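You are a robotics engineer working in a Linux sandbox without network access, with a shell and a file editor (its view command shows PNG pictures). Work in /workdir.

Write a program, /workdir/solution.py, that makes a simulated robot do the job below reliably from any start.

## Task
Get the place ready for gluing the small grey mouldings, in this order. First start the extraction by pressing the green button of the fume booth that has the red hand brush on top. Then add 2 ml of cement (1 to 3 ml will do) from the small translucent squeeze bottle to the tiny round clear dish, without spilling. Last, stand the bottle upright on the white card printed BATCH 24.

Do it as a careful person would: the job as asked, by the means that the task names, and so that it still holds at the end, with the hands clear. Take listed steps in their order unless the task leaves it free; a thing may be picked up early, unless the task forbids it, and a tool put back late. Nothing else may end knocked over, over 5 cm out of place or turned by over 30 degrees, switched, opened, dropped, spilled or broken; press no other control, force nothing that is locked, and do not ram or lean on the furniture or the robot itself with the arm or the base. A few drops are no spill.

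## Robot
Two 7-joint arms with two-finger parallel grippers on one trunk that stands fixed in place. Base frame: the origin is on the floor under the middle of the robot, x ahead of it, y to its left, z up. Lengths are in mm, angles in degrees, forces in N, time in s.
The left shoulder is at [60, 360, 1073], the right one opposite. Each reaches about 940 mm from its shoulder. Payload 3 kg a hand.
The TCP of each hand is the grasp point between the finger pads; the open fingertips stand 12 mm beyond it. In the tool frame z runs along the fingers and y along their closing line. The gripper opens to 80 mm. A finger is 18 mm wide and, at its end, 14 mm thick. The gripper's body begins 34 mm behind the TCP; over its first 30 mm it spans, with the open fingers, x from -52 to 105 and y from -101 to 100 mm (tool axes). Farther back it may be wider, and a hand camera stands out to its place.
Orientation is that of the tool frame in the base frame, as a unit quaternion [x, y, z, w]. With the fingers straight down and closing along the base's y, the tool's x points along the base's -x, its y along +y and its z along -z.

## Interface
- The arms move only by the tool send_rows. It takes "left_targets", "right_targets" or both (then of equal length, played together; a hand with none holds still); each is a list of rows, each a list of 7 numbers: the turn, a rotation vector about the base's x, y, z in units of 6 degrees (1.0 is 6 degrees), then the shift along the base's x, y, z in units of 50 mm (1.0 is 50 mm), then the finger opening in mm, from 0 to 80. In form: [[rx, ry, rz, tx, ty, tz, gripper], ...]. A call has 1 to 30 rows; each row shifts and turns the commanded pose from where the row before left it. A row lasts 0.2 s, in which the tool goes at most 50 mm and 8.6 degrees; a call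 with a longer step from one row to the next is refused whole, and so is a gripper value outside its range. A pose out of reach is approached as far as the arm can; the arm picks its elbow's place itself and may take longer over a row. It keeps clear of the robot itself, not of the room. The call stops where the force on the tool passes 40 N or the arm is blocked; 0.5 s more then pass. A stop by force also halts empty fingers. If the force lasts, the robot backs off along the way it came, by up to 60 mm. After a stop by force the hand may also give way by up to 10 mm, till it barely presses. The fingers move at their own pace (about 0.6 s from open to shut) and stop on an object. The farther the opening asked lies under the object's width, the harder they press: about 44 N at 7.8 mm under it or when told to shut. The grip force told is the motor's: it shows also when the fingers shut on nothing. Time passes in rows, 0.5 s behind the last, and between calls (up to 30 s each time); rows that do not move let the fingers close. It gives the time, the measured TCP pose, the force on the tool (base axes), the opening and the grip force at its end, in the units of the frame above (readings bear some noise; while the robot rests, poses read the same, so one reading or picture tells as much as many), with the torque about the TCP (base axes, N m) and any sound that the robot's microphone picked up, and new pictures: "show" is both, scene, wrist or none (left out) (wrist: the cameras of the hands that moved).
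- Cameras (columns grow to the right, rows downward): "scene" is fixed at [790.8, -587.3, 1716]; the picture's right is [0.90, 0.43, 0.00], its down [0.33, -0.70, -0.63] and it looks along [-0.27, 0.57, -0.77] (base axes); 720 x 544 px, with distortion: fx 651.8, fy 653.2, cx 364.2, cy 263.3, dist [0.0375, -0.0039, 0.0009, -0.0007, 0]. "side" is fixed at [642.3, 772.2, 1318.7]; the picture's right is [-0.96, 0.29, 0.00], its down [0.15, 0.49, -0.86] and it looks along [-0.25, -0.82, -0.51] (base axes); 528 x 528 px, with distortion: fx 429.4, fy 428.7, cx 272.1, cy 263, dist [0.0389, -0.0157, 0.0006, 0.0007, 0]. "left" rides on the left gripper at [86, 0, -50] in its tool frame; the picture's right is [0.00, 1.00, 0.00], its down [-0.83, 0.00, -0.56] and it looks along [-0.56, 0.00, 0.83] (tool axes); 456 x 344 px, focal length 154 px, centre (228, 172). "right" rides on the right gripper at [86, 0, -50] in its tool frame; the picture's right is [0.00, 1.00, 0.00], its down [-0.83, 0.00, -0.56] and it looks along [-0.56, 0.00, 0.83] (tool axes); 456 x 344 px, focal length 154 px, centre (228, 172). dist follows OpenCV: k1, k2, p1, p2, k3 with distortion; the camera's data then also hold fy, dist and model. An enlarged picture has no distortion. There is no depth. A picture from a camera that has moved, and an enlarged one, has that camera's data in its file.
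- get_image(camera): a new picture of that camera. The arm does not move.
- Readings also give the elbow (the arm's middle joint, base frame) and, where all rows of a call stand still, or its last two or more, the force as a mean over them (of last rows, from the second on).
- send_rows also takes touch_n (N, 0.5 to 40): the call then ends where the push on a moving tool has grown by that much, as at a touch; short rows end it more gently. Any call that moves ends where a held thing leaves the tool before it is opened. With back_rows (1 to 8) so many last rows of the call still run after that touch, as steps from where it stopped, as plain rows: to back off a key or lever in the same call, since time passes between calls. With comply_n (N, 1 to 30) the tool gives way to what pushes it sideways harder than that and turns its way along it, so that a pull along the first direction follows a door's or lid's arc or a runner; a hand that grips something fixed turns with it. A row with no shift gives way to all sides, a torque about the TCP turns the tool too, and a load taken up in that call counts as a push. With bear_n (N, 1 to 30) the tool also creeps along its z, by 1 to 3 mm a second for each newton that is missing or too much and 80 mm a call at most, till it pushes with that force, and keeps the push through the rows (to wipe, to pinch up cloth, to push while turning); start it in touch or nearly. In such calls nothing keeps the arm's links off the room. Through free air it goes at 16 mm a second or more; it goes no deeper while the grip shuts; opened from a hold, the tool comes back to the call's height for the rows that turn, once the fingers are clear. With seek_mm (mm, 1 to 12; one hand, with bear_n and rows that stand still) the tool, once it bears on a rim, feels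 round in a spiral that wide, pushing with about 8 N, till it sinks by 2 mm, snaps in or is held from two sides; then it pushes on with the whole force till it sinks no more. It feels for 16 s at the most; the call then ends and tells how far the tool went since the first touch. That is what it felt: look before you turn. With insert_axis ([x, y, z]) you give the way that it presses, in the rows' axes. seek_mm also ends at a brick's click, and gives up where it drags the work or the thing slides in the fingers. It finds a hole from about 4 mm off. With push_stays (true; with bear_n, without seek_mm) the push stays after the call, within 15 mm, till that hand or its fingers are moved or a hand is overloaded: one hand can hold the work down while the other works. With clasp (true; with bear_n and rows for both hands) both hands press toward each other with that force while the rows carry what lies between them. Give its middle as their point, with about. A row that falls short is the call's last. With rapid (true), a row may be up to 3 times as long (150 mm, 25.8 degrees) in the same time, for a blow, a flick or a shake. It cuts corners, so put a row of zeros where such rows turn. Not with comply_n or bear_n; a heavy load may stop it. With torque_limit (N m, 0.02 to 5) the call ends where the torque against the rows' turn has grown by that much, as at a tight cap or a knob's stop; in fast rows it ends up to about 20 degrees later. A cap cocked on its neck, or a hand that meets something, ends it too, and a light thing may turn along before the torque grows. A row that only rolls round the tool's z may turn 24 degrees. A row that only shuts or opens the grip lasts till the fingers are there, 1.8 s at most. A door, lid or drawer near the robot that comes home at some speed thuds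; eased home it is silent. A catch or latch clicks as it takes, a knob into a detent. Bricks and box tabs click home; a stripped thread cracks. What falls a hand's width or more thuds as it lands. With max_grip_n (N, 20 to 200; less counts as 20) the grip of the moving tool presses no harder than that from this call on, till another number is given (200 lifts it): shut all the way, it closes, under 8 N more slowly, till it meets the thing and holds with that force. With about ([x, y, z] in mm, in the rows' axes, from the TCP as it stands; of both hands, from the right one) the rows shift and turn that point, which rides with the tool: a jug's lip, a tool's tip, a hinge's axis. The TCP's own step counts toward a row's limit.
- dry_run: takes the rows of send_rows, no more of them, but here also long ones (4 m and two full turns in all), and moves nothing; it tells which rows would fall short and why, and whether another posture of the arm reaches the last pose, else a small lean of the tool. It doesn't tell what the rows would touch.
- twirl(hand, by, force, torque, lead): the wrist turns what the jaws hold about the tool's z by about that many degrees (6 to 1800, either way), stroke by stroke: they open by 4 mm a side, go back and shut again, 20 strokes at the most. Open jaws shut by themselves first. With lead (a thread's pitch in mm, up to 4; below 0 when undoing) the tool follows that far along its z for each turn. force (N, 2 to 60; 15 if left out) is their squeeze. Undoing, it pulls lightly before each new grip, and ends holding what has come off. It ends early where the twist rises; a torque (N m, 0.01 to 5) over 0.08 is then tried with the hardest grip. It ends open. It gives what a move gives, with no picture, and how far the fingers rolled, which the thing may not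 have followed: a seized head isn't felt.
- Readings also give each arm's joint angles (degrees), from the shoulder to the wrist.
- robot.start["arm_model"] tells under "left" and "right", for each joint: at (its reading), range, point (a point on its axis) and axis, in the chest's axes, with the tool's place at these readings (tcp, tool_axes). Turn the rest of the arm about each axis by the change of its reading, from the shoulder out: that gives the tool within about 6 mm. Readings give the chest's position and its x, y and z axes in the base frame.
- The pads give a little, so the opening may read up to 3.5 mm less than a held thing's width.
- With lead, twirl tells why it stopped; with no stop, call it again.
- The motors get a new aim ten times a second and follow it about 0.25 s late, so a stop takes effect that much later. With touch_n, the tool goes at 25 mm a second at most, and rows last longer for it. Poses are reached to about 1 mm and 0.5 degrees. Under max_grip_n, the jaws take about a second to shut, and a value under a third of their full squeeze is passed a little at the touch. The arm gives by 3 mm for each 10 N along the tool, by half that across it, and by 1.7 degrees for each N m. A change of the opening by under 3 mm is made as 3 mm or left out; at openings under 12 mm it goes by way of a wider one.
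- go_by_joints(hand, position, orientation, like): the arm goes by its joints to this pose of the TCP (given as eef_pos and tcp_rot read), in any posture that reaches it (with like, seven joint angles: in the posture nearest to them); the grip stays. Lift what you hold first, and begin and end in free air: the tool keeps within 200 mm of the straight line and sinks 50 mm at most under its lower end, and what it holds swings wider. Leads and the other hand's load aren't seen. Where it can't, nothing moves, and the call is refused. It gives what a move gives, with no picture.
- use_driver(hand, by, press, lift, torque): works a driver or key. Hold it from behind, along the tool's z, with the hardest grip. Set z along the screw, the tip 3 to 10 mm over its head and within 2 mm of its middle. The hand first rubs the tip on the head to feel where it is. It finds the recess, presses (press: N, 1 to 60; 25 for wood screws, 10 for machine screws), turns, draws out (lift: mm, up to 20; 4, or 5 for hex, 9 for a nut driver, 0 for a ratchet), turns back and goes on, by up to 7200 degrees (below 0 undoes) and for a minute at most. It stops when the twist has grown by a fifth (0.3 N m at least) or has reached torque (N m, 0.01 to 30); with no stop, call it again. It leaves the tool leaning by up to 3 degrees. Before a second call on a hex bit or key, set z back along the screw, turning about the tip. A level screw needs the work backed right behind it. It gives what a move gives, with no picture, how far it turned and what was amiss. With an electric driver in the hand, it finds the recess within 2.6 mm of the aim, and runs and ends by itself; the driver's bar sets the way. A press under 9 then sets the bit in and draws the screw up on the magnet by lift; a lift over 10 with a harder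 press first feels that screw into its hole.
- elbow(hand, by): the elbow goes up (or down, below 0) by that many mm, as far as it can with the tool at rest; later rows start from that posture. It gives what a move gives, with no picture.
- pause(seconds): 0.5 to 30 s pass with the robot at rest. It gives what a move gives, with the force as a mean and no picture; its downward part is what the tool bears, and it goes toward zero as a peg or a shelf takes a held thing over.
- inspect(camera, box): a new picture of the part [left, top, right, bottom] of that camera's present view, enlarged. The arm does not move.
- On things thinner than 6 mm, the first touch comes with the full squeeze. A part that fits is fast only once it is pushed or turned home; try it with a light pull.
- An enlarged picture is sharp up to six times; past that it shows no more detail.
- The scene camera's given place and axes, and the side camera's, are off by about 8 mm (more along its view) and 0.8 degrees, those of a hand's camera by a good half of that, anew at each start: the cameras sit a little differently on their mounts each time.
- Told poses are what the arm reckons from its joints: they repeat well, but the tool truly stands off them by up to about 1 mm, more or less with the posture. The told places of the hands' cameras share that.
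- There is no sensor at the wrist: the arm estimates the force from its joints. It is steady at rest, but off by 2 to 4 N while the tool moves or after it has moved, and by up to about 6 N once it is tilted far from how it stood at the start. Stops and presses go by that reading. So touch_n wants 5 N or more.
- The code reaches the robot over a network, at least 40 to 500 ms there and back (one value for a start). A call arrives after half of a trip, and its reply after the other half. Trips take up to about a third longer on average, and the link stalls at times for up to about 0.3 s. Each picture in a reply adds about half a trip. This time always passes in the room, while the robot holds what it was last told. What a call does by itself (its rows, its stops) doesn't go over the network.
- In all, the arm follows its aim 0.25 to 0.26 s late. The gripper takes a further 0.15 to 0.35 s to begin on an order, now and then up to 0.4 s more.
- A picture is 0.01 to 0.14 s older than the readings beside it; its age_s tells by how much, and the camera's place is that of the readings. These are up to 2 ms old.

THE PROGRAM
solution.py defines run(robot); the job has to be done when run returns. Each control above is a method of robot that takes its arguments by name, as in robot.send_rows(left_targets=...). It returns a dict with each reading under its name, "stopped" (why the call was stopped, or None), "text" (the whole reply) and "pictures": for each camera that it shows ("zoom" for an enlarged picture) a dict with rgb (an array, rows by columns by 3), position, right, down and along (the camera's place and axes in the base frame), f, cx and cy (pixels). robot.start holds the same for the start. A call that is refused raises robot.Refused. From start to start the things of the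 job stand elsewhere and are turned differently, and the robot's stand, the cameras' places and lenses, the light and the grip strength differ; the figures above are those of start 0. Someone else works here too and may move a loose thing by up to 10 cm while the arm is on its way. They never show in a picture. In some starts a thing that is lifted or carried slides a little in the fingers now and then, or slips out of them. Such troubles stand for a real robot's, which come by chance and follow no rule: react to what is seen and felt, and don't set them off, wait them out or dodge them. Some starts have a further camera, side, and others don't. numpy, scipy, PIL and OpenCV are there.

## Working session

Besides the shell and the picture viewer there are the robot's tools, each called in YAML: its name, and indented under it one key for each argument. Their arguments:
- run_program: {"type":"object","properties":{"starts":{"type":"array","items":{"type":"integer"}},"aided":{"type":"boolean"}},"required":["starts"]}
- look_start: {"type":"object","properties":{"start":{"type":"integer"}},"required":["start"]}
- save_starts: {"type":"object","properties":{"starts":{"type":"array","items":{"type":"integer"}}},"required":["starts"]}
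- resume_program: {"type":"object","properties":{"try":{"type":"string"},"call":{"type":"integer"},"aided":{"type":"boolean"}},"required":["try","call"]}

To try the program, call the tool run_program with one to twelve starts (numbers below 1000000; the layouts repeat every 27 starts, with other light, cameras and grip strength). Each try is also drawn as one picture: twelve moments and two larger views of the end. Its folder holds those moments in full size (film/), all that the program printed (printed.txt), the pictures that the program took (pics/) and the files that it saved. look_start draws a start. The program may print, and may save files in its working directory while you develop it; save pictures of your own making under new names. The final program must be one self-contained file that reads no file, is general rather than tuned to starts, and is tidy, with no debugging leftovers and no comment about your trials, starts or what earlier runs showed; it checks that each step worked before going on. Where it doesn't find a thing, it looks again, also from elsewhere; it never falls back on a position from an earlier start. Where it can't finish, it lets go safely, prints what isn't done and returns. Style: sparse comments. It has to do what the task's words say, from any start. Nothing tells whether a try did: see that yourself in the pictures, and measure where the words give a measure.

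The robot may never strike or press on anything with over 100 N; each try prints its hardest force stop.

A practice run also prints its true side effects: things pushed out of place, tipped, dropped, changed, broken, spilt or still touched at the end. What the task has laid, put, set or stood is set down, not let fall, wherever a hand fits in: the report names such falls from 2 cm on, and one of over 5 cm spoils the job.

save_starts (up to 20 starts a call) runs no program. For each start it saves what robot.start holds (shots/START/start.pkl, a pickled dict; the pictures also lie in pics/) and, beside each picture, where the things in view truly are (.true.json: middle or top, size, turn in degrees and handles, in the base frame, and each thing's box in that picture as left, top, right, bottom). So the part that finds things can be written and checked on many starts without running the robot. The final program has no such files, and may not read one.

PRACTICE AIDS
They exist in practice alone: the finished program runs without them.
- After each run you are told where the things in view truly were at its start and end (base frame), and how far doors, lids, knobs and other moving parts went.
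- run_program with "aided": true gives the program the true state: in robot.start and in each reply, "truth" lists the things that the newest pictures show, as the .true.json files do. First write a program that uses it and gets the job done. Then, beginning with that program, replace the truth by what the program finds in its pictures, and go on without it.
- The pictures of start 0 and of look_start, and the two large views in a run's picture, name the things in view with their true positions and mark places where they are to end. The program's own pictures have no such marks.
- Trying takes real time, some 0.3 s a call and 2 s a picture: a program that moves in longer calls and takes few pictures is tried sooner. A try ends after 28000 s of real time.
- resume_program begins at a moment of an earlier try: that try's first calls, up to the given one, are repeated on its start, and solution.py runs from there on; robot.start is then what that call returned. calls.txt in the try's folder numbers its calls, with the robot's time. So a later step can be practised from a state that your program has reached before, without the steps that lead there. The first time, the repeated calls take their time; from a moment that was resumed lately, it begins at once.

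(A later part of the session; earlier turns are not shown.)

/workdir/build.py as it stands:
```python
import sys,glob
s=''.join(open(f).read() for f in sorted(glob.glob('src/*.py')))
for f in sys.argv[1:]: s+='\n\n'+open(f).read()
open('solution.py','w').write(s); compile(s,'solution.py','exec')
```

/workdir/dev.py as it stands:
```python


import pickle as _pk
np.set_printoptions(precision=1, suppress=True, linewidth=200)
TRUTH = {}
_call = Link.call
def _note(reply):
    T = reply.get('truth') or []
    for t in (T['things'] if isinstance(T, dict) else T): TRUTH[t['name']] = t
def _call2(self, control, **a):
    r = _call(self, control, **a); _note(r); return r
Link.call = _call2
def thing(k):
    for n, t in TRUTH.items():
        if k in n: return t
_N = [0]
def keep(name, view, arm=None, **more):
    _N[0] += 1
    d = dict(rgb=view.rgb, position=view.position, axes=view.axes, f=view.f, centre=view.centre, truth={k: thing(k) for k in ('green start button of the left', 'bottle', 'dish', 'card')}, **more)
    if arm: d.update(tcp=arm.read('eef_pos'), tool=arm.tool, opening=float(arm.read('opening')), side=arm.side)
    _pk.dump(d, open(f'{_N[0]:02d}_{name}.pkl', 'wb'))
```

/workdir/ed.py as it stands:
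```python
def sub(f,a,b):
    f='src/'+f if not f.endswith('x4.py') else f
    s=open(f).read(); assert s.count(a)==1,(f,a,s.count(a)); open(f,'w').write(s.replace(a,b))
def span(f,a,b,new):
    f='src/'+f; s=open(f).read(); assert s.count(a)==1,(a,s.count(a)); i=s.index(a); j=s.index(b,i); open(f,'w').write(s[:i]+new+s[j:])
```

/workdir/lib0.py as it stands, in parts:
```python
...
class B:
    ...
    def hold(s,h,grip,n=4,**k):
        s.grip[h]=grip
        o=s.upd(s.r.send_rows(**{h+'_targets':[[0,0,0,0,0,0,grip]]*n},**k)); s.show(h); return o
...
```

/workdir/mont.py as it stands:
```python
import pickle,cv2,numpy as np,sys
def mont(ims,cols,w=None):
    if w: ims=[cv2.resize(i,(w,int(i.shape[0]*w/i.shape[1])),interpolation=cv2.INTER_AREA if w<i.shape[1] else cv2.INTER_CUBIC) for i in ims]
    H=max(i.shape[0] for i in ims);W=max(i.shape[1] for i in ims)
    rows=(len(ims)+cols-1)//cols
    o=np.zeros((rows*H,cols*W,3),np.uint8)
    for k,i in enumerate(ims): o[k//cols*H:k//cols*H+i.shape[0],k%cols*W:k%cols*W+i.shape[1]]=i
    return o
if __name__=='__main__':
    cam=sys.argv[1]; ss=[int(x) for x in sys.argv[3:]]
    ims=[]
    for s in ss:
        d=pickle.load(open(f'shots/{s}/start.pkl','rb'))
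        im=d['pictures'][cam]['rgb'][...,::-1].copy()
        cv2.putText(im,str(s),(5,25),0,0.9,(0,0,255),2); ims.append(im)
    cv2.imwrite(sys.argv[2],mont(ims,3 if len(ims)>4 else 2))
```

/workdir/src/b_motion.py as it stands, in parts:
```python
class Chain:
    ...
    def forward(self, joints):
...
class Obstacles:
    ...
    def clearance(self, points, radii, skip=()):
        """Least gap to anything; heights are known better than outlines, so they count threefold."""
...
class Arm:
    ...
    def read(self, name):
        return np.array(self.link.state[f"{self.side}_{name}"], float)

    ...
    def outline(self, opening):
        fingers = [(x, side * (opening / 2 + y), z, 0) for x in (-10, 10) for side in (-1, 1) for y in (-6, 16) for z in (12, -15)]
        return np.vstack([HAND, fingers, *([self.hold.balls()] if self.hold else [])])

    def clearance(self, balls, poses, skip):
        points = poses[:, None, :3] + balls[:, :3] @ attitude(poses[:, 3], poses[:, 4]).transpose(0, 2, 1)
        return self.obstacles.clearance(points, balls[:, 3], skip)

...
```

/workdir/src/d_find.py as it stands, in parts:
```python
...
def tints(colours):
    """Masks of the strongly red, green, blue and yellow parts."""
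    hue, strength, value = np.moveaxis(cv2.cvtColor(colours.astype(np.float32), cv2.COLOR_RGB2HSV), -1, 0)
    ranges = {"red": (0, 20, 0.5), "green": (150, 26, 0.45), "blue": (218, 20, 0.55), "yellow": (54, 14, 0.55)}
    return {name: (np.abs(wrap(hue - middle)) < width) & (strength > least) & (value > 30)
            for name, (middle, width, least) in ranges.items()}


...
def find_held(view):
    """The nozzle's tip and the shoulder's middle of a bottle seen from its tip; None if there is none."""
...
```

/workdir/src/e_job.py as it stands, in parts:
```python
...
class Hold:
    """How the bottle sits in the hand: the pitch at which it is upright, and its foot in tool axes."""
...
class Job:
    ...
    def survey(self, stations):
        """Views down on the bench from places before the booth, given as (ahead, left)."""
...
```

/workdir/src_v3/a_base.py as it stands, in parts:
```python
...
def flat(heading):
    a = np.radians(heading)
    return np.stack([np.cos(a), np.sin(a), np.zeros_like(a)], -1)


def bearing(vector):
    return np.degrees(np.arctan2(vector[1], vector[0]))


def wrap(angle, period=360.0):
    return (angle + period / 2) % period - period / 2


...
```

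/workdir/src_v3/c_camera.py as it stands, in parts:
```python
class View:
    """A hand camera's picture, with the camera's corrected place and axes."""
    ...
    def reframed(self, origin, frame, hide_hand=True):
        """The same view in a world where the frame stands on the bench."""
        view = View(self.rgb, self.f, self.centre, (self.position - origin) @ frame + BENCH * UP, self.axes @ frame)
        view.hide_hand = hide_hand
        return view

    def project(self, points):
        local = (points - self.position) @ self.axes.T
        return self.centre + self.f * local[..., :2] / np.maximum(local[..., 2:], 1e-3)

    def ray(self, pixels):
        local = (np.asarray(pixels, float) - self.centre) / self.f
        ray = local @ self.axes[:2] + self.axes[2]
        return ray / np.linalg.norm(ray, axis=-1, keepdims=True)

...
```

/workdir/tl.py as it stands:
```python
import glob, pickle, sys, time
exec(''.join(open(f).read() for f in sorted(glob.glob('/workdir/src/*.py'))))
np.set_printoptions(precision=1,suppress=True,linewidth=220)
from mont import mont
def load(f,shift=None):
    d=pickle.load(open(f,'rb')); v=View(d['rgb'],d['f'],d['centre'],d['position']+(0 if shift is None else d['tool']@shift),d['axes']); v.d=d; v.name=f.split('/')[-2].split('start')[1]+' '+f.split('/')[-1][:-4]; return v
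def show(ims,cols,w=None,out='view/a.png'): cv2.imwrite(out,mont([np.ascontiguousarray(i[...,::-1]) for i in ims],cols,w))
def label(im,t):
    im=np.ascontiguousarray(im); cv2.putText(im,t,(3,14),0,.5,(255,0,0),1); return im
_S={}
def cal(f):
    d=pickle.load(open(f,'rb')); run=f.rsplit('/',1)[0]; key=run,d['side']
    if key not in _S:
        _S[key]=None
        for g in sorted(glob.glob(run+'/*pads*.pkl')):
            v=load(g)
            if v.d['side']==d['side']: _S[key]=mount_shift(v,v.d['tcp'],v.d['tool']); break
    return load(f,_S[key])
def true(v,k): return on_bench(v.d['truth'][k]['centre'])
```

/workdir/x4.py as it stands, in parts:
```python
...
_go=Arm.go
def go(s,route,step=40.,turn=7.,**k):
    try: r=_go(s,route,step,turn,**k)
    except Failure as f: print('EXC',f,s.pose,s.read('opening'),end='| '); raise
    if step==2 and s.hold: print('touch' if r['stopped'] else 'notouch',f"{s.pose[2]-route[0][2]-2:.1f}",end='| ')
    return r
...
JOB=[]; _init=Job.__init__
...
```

View /workdir/runs/049_start133/film.png

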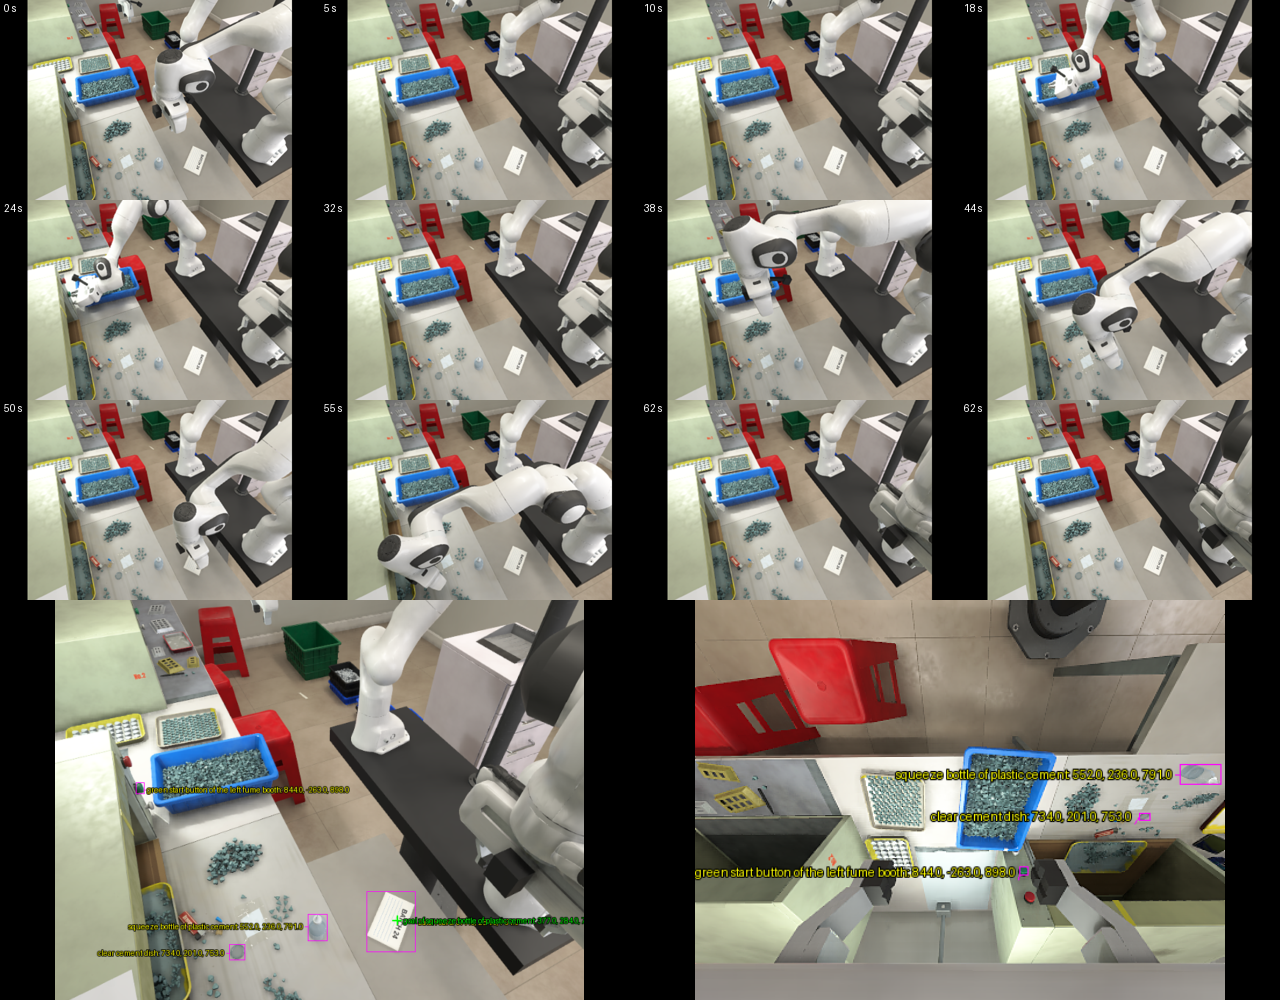

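View /workdir/runs/049_start134/film.png

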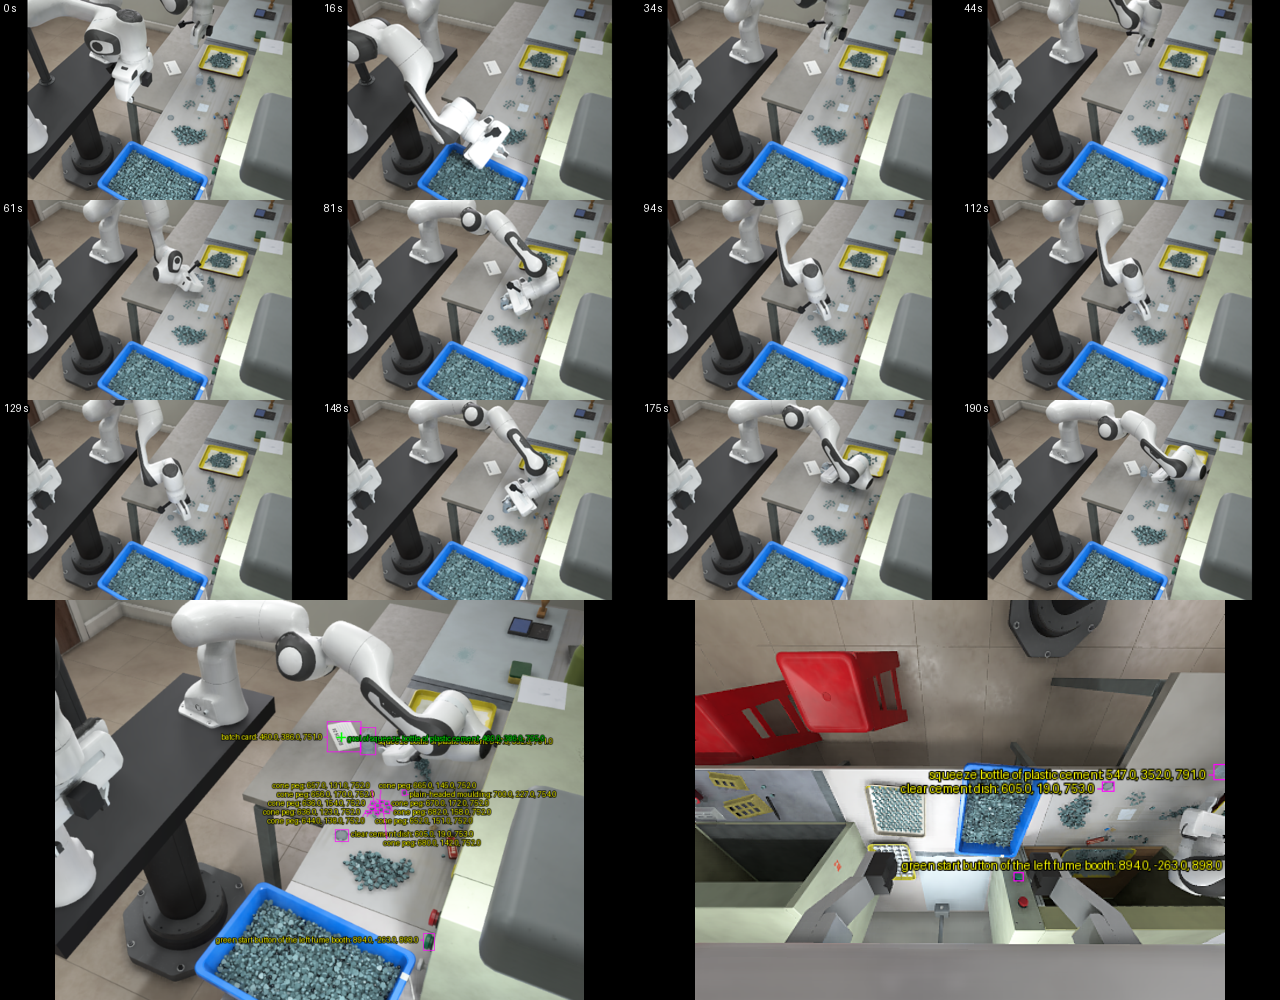

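```bash
cd /workdir && python - <<'EOF'
from ed import *
sub('x4.py','''    try: r=_go(s,route,step,turn,**k)
    except Failure as f: print('EXC',f,s.pose,s.read('opening'),end='| '); raise''','''    st={a:b for a,b in s.link.state.items() if a!='pictures'}; p0=s.pose; q0=s.read('joint angles')
    try: r=_go(s,route,step,turn,**k)
    except Failure as f:
        print('EXC',f,'from',p0,q0,'to',np.array(route)[-1],'at',s.pose,s.read('joint angles'),s.read('force'),s.read('opening'),end='| ')
        _pk.dump(dict(state=st,end={a:b for a,b in s.link.state.items() if a!='pictures'},route=route,start=s.link.robot.start,layers=s.obstacles.layers,places=JOB[0].places,side=s.side),open('exc%d.dat'%_N[0],'wb')); raise''')
EOF
python build.py dev.py x4.py
```

```text
(no output)
```

run_program:
  starts: [133,134]
  aided: true

```text
start 133: the program ran to its end; ended at 60 s after 33 calls; force stops 0; side effects: none; picture: runs/050_start133/film.png
truly, at the start (base frame, mm): green start button of the left fume booth middle [844.0, -263.0, 898.0], slid to -0.0 (shut 0.0, open 4.0); squeeze bottle of plastic cement middle [552.0, 236.0, 791.0], turned 163.0 degrees; clear cement dish middle [734.0, 201.0, 753.0], turned 153.0 degrees; batch card middle [377.0, 284.0, 751.0], turned 38.0 degrees; cone peg middle [586.0, 154.0, 752.0], turned 150.0 degrees; cone peg middle [606.0, 170.0, 752.0], turned -70.0 degrees; cone peg middle [594.0, 138.0, 752.0], turned -30.0 degrees; cone peg middle [602.0, 151.0, 752.0], turned 160.0 degrees; cone peg middle [586.0, 123.0, 752.0], turned 70.0 degrees; cone peg middle [620.0, 172.0, 752.0], turned 10.0 degrees; cone peg middle [615.0, 145.0, 752.0], turned -10.0 degrees; cone peg middle [607.0, 131.0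, 752.0], turned 25.0 degrees; cone peg middle [609.0, 113.0, 752.0], turned -140.0 degrees; cone peg middle [632.0, 158.0, 752.0], turned -120.0 degrees; cone peg middle [630.0, 142.0, 752.0], turned 110.0 degrees; plain-headed moulding middle [650.0, 227.0, 754.0], turned -65.0 degrees
truly, at the end (base frame, mm): green start button of the left fume booth middle [844.0, -263.0, 898.0], slid to -0.0 (shut 0.0, open 4.0); squeeze bottle of plastic cement middle [552.0, 236.0, 791.0], turned 163.0 degrees; clear cement dish middle [734.0, 201.0, 753.0], turned 153.0 degrees; batch card middle [377.0, 284.0, 751.0], turned 38.0 degrees
truly, parts that move: green start button of the left fume booth slides from 0 (shut) to 4 (open) mm: -0 at the start, -0 to 4 on the way, -0 at the end; red stop button of the left fume booth slides from 0 (shut) to 4 (open) mm: -0 at the start, -0 to -0 on the way, -0 at the end; fan speed knob of the left fume booth turns from 0 (shut) to 120 (open) degrees: 0 at the start, 0 to 0 on the way, 0 at the end; thumb key of the lighter slides from 0 (shut) to 5 (open) mm: -0 at the start, -0 to -0 on the way, -0 at the end
survey| 43 b 0.52 e0.7 | 47 c 0.68 e1.5 | EXC the arm was stopped (stopped in row 9 (left hand): the arm was blocked; the commanded pose is now the measured one) from [430.3 287.2 900.6 179.9  12. ] [ 12.2  -5.4  -1.7 151.8   2.4  45.5   8.5] to [781.4 227.2 887.2 210.   12. ] at [ 764.6  228.2  889.2 -150.3   12.3] [10.9 47.9 -3.1 71.5 10.5 70.7 33.9] [-0.3  0.9  0.4] 80.0| Not done: adding the cement, standing the bottle on the card; the arm was stopped (stopped in row 9 (left hand): the arm was blocked; the commanded pose is now the measured one).

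start 134: the program ran to its end; ended at 190 s after 122 calls; force stops 0; side effects: none; picture: runs/050_start134/film.png
truly, at the start (base frame, mm): green start button of the left fume booth middle [894.0, -263.0, 898.0], slid to -0.0 (shut 0.0, open 4.0); squeeze bottle of plastic cement middle [653.0, 319.0, 791.0], turned 58.0 degrees; clear cement dish middle [605.0, 19.0, 753.0], turned 63.0 degrees; batch card middle [460.0, 386.0, 751.0], turned 130.0 degrees; plain-headed moulding middle [700.0, 227.0, 754.0], turned -65.0 degrees; small moulding middle [724.0, 283.0, 752.0], turned -40.0 degrees; cone peg middle [656.0, 170.0, 752.0], turned -70.0 degrees; cone peg middle [670.0, 172.0, 752.0], turned 10.0 degrees; sheet of paper with paint spots middle [958.0, 355.0, 1060.0], its own corners [[904.0, 406.0, 1060.0], [912.0, 297.0, 1060.0], [1012.0, 304.0, 1060.0], [1004.0, 413.0, 1060.0]], 100% lying open; cone peg middle [636.0, 154.0, 752.0], turned 150.0 degrees; cone peg middle [682.0, 158.0, 752.0], turned -120.0 degrees; cone peg middle [652.0, 151.0, 752.0], turned 160.0 degrees; cone peg middle [665.0, 145.0, 752.0], turned -10.0 degrees; cone peg middle [680.0, 142.0, 752.0], turned 110.0 degrees; cone peg middle [644.0, 138.0, 752.0], turned -30.0 degrees; cone peg middle [657.0, 131.0, 752.0], turned 25.0 degrees
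truly, at the end (base frame, mm): green start button of the left fume booth middle [894.0, -263.0, 898.0], slid to -0.0 (shut 0.0, open 4.0); squeeze bottle of plastic cement middle [460.0, 386.0, 794.0], turned -177.0 degrees; clear cement dish middle [605.0, 19.0, 753.0], turned 63.0 degrees; batch card middle [460.0, 386.0, 751.0], turned 130.0 degrees
truly, parts that move: green start button of the left fume booth slides from 0 (shut) to 4 (open) mm: -0 at the start, -0 to 3.6 on the way, -0 at the end; red stop button of the left fume booth slides from 0 (shut) to 4 (open) mm: -0 at the start, -0 to -0 on the way, -0 at the end; fan speed knob of the left fume booth turns from 0 (shut) to 120 (open) degrees: 0 at the start, 0 to 0 on the way, 0 at the end
survey| 43 b 0.51 e1.9 | 46 c 0.73 e2.3 | 52 d 0.80 e1.9 d6| 58 b 0.39 e1.7 | FILL 24.65| .18.6 .j+0.0 .j-0.1 .......91 d 0.80 e0.9 | 
DOSE h240 l0 cover 98.6 t98.6 L 4.6| (7.7) 18.6 (9.8) 18.7 (12.1) .19.0 t99.2 L None| (12.4) .18.8 t99.7 L 6.6| (11.9) .18.7 t99.5 L 8.0| given 2.11/1.85| ........168 c 0.58 e0.8 | ..touch -0.3| .182 b 0.38 e1.4 | 186 b 0.38 e1.5 | FILL 23.0| byfill 2.10| Done: the extraction is on, about 2.1 ml were added, and the bottle stands on the card.
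```

```bash
cd /workdir && cat > t_ex.py <<'EOF'
from tl import *
d=pickle.load(open(sys.argv[1],'rb'))
class R: pass
r=R(); r.start=d['start']
job=Job(r); job.link.state.update(d['end']); job.obstacles.layers=d['layers']
arm=[a for a in job.arms if a.side==d['side']][0]
tcp,tool,pts,axes=arm.chain.forward(arm.read('joint angles')[None])
print(tcp,arm.pose); print(pts[0]); np.set_printoptions(precision=2); print(axes[0]); print('in tool',(pts[0]-tcp[0])@tool[0])
for n in ('booth','lintel'):
    c=job.obstacles.cells[d['layers'][n][0]==0]; 
    for y in (100,230,300): print(n,y,c[np.abs(c[:,1]-y)<2][:,0].min(),d['layers'][n][1:])
b=arm.outline(80.)
print(arm.clearance(b,np.array([arm.pose,d['route'][-1]]),()))
print(np.array(d['route'])); print(d['end']['text'])
EOF
python t_ex.py runs/050_start133/exc*.dat; ls runs/050_start133/film
```

```text
[[764.6 227.4 889.7]] [ 764.6  228.2  889.2 -150.3   12.3]
[[  59.9  360.1 1073. ]
 [  59.9  360.1 1073. ]
 [ 290.2  315.7 1284.9]
 [ 345.2  309.7 1223.7]
 [ 716.6  256.8 1107.5]
 [ 716.6  256.8 1107.5]
 [ 783.1  238.1  987.4]]
[[ 0.    0.   -1.  ]
 [ 0.19  0.98  0.  ]
 [-0.73  0.14 -0.67]
 [ 0.15  0.99  0.04]
 [-0.86  0.11  0.49]
 [ 0.06  0.99 -0.12]
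 [ 0.19  0.11  0.98]]
in tool [[ 573.57  463.63  -62.61]
 [ 573.57  463.63  -62.61]
 [ 444.62  311.12 -307.56]
 [ 387.76  278.73 -257.39]
 [  73.07   49.12 -206.98]
 [  73.07   49.12 -206.98]
 [   0.03    0.07 -100.  ]]
booth 100 1020.0 (315.0, -750.0)
booth 230 1032.0 (315.0, -750.0)
booth 300 1038.0 (315.0, -750.0)
lintel 100 879.0 (315.0, 240.0)
lintel 230 888.0 (315.0, 240.0)
lintel 300 894.0 (315.0, 240.0)
[26.16 24.49]
[[430.3  287.2  900.6  179.85  12.05]
 [430.3  287.2  900.6  179.85  12.05]
 [781.36 227.22 887.18 210.    12.  ]
 [781.36 227.22 887.18 210.    12.  ]]
time: 54.3
left_eef_pos: [764.6, 228.2, 889.2]
left_tcp_rot: [-0.255, 0.961, -0.027, -0.104]
left_force: [-0.3, 0.9, 0.4]
left_torque: [0.17, -0.06, 0.15]
left_opening: 80.0
left_grip_force: 0.1
left_joint angles: [10.9, 47.9, -3.1, 71.5, 10.5, 70.7, 33.9]
left_elbow: [345.0, 310.0, 1223.8]
right_eef_pos: [401.3, -469.0, 1208.5]
right_tcp_rot: [0.0, 1.0, -0.001, 0.0]
right_force: [1.0, -0.3, 1.3]
right_torque: [0.05, 0.31, 0.09]
right_opening: 79.6
right_grip_force: 0.1
right_joint angles: [-11.2, -36.5, -4.8, 132.7, -3.0, 83.6, -14.7]
right_elbow: [-61.0, -343.1, 1376.0]
left joints allow a turn about the tool's z of: [260.0, -90.0]
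the left wrist leant on something, up to 20 N
chest position: [-0.1, 0.1, 1073.0]
chest axes: [[1.0, 0.0, 0.0], [0.0, 1.0, 0.0], [0.0, 0.0, 1.0]]
stops so far: 1
stopped in row 9 (left hand): the arm was blocked; the commanded pose is now the measured one
00_0s.png
01_5s.png
02_10s.png
03_17s.png
04_23s.png
05_31s.png
06_37s.png
07_43s.png
08_49s.png
09_54s.png
10_60s.png
11_60s.png
```

```bash
cd /workdir && ls runs/050_start133/pics | head -20; cat runs/050_start133/pics/$(ls runs/050_start133/pics | grep right.json | tail -1); python - <<'EOF'
from tl import *
fs=sorted(glob.glob('runs/050_start133/pics/*.png'))
ims=[label(cv2.imread(f)[...,::-1],f[-14:]) for f in fs if 'right' in f][-1:]+[load(f).rgb for f in sorted(glob.glob('runs/050_start133/*survey.pkl'))]
show([cv2.resize(i,(800,600)) for i in ims],2)
EOF
```

```text
000_left.json
000_left.png
000_right.json
000_right.png
000_scene.json
000_scene.png
000_side.json
000_side.png
002_zoom.json
002_zoom.png
005_zoom.json
005_zoom.png
007_right.json
007_right.png
008_zoom.json
008_zoom.png
009_zoom.json
009_zoom.png
014_zoom.json
014_zoom.png
{"position": [300.6, -469.3, 1202.9], "right": [0.001, 1.0, 0.0002], "down": [0.3552, -0.0005, 0.9347], "along": [0.9347, -0.0009, -0.3553], "f": 154.5, "cx": 228.0, "cy": 172.0, "age_s": 0.124}
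```

View /workdir/view/a.png

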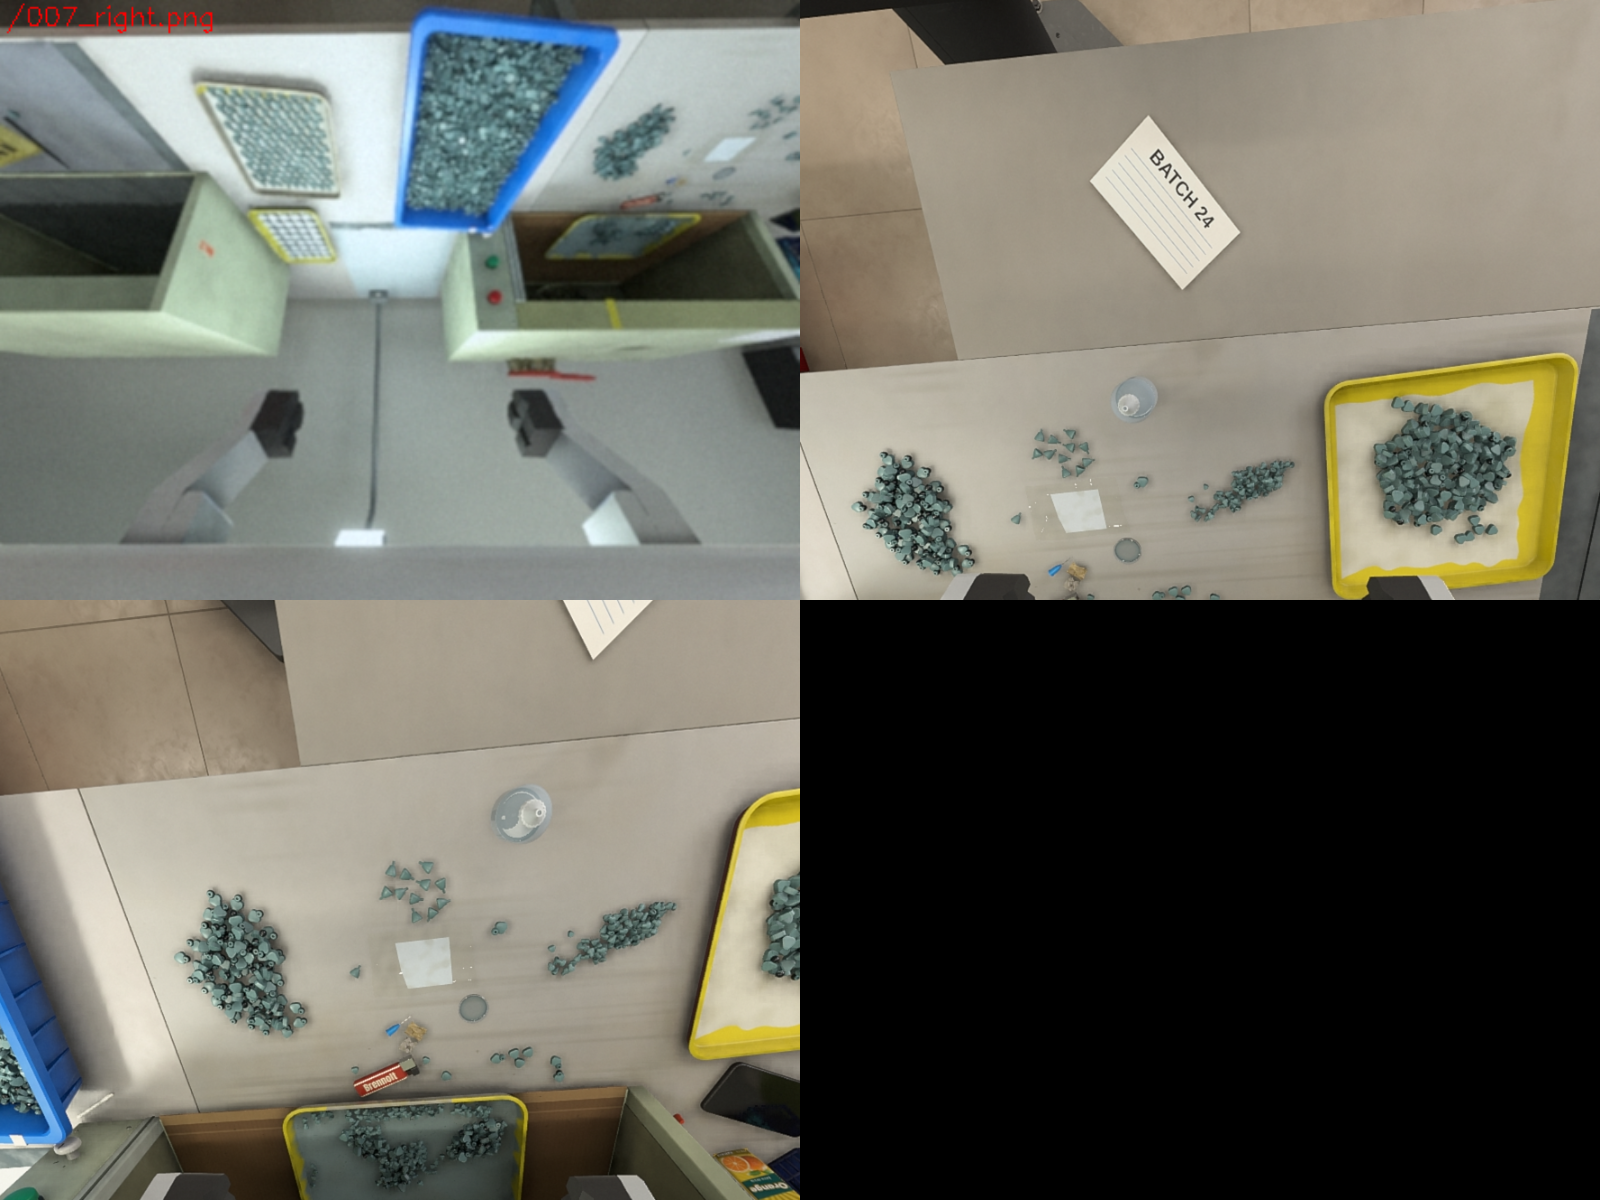

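```bash
cd /workdir && cat > t_rh.py <<'EOF'
from tl import *
import json
def rh(views, near, mode):
    headings = near + np.arange(-45, 45, 0.1); votes=0
    for view in views:
        grey = cv2.cvtColor(view.rgb, cv2.COLOR_RGB2GRAY)
        lines=cv2.createLineSegmentDetector().detect(grey)[0].reshape(-1, 2, 2)
        if mode>=1:
            m=tints(view.rgb); col=ndimage.binary_dilation(m['blue']|m['yellow'],iterations=int(view.f/30))
            mid=np.clip(lines.mean(1),0,np.array(grey.shape[::-1])-1).astype(int)
            lines=lines[~col[mid[:,1],mid[:,0]]]
        ends = view.ray(lines)
        normals = np.cross(ends[:, 0], ends[:, 1])
        off = wrap(headings[:, None] - bearing(normals.T), 90)
        w=(normals[:, :2] ** 2).sum(1)
        if mode==2: w=np.sqrt(w)*(w>.05**2)
        votes=votes+np.exp(-0.5 * off ** 2) @ w
    return headings[np.argmax(votes)]
R=[]
for run in sorted(sum([glob.glob(f'runs/{a}_*') for a in sys.argv[1:]],[])):
    f=[f for f in sorted(glob.glob(run+'/pics/*_right.json')) if '000_' not in f]
    if not f: continue
    j=json.load(open(f[0])); v=View(cv2.imread(f[0][:-4]+'png')[...,::-1].copy(),j['f'],np.array([j['cx'],j['cy']])-.5,np.array(j['position']),np.array([j[k] for k in('right','down','along')]))
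    sv=[load(g) for g in sorted(glob.glob(run+'/*survey.pkl'))][:2]
    R.append([rh([v],-10,m) for m in (0,1,2)]+[rh(sv,-10,m) for m in (0,1,2)]+[rh([v]+sv,-10,2)])
R=np.array(R); print(R.T); print(np.abs(R).max(0),R.std(0),R.mean(0))
EOF
python t_rh.py 039 045 046 048 049
```

```text
[[  0.2   0.1 -45.4  -0.3   0.2   0.1   0.   -0.2  -0.2  -0.6   0.    0.1   0.1  -0.4   0.   -0.5  -0.5   0.   -0.6   0.4   0.3  -0.2   0.   -0.4  -0.6   0.   -0.3  -1.4   0.3  -5.1  -0.5  -0.8]
 [  0.2   0.1 -45.5  -0.3   0.2   0.1   0.   -0.2  -0.2  -0.6   0.    0.1   0.1  -0.4   0.   -0.5  -0.5   0.   -0.6   0.4   0.2  -0.2  -0.1  -0.5  -0.6   0.1  -0.3  -1.5   0.3  -5.1  -0.5  -0.8]
 [  0.2   0.  -45.2  -0.3   0.1   0.   -0.1  -0.2  -0.2  -0.6  -0.1   0.1   0.   -0.4   0.   -0.6  -0.4   0.   -0.7   0.3   0.2  -0.1   0.   -0.1  -0.6   0.   -0.3  -1.3   0.3   0.3  -0.5  -0.9]
 [  0.    0.2 -45.4  -0.1   0.    0.2  -0.2  -0.1  -0.3   0.2  -0.1  -0.1  -0.1   0.2  -0.1  -0.4   0.2   0.1  -0.4   0.1   0.6   0.   -0.3  -0.1   0.2  -0.1  -0.5  -0.3   0.2  -0.3  -0.8   0.4]
 [  0.    0.2 -45.4  -0.1   0.    0.2  -0.2  -0.1  -0.3   0.2  -0.1  -0.1  -0.1   0.2  -0.1  -0.4   0.2   0.1  -0.4   0.1   0.6   0.   -0.3  -0.1   0.2  -0.1  -0.5  -0.3   0.2  -0.3  -0.8   0.3]
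 [  0.    0.2 -45.4  -0.1   0.1   0.1  -0.2  -0.1  -0.3   0.2  -0.1  -0.1  -0.1   0.2  -0.1  -0.4   0.2   0.1  -0.4   0.1   0.6   0.   -0.3  -0.1   0.2  -0.1  -0.5  -0.3   0.2  -0.3  -0.8   0.4]
 [  0.1   0.2 -45.4  -0.1   0.1   0.1  -0.2  -0.2  -0.3   0.   -0.1  -0.1  -0.1   0.1  -0.1  -0.5   0.    0.1  -0.5   0.2   0.5   0.   -0.3  -0.1   0.    0.   -0.5  -0.4   0.2  -0.2  -0.7   0.1]]
[45.4 45.5 45.2 45.4 45.4 45.4 45.4] [7.9 7.9 7.8 7.9 7.9 7.9 7.9] [-1.8 -1.8 -1.6 -1.5 -1.5 -1.5 -1.5]
```

```bash
cd /workdir && ls runs/049_start134/*.pkl | tail -8; python - <<'EOF'
from tl import *
ims=[]
for f in sorted(glob.glob('runs/049_start134/*hold.pkl'))[-6:]:
    v=load(f); d=v.d; h=Hold(*d['hold']); w=v.reframed(d['tcp']+d['tool']@h.foot,d['tool']@h.axes.T,hide_hand=False)
    r=find_held(w); im=v.rgb.copy()
    if r:
        for c,rad in zip(r,(2.6,20.1)):
            cv2.polylines(im,[np.int32(w.project(c+rad*flat(np.arange(0,360,10.))))],True,(255,0,0))
    print(f[-12:],d['hold'],d['truth']['bottle']['tilt'],d['truth']['bottle']['foot_top_z'],r,d['opening'])
    ims.append(label(im,v.name))
show(ims,3)
EOF
```

```text
runs/049_start134/33_hold.pkl
runs/049_start134/34_hold.pkl
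runs/049_start134/35_hold.pkl
runs/049_start134/36_card.pkl
runs/049_start134/37_hold.pkl
runs/049_start134/38_hold.pkl
runs/049_start134/39_hold.pkl
runs/049_start134/40_bottle.pkl
/33_hold.pkl (np.float64(70.9220560481295), array([-37.1,   0.3,  13.8])) 2 [770.0, 855.0] (array([  0.1,  -0. , 832.5]), array([ -0. ,   0.3, 797.5])) 40.9
/34_hold.pkl (np.float64(70.98671178327794), array([-37.5,   0.4,  14. ])) 3 [770.0, 856.0] (array([ -0.2,   0. , 833.5]), array([ -0. ,   0.4, 798.5])) 40.9
/35_hold.pkl (np.float64(70.9220560481295), array([-37.1,   0.4,  13.8])) 1 [773.0, 856.0] (array([  0.,   0., 833.]), array([  0. ,   0.4, 798. ])) 40.9
/37_hold.pkl (np.float64(70.85740031298107), array([-37. ,   0.4,  13.9])) 0 [773.0, 856.0] (array([ 14.3,   9.3, 814.5]), array([ -0.8,  -1.2, 779.5])) 40.9
/38_hold.pkl (np.float64(94.08806916616679), array([-54.2,  -8.9,   0.3])) 13 [762.0, 855.0] (array([-17.5,  -9.5, 841.5]), array([ -5.8,  -8.9, 806.5])) 40.9
/39_hold.pkl (np.float64(75.57392740268604), array([-42.1,   0.6,  10.1])) 5 [753.0, 840.0] (array([ -1.9,   0.3, 836.5]), array([  1.2,   0.5, 801.5])) 40.9
```

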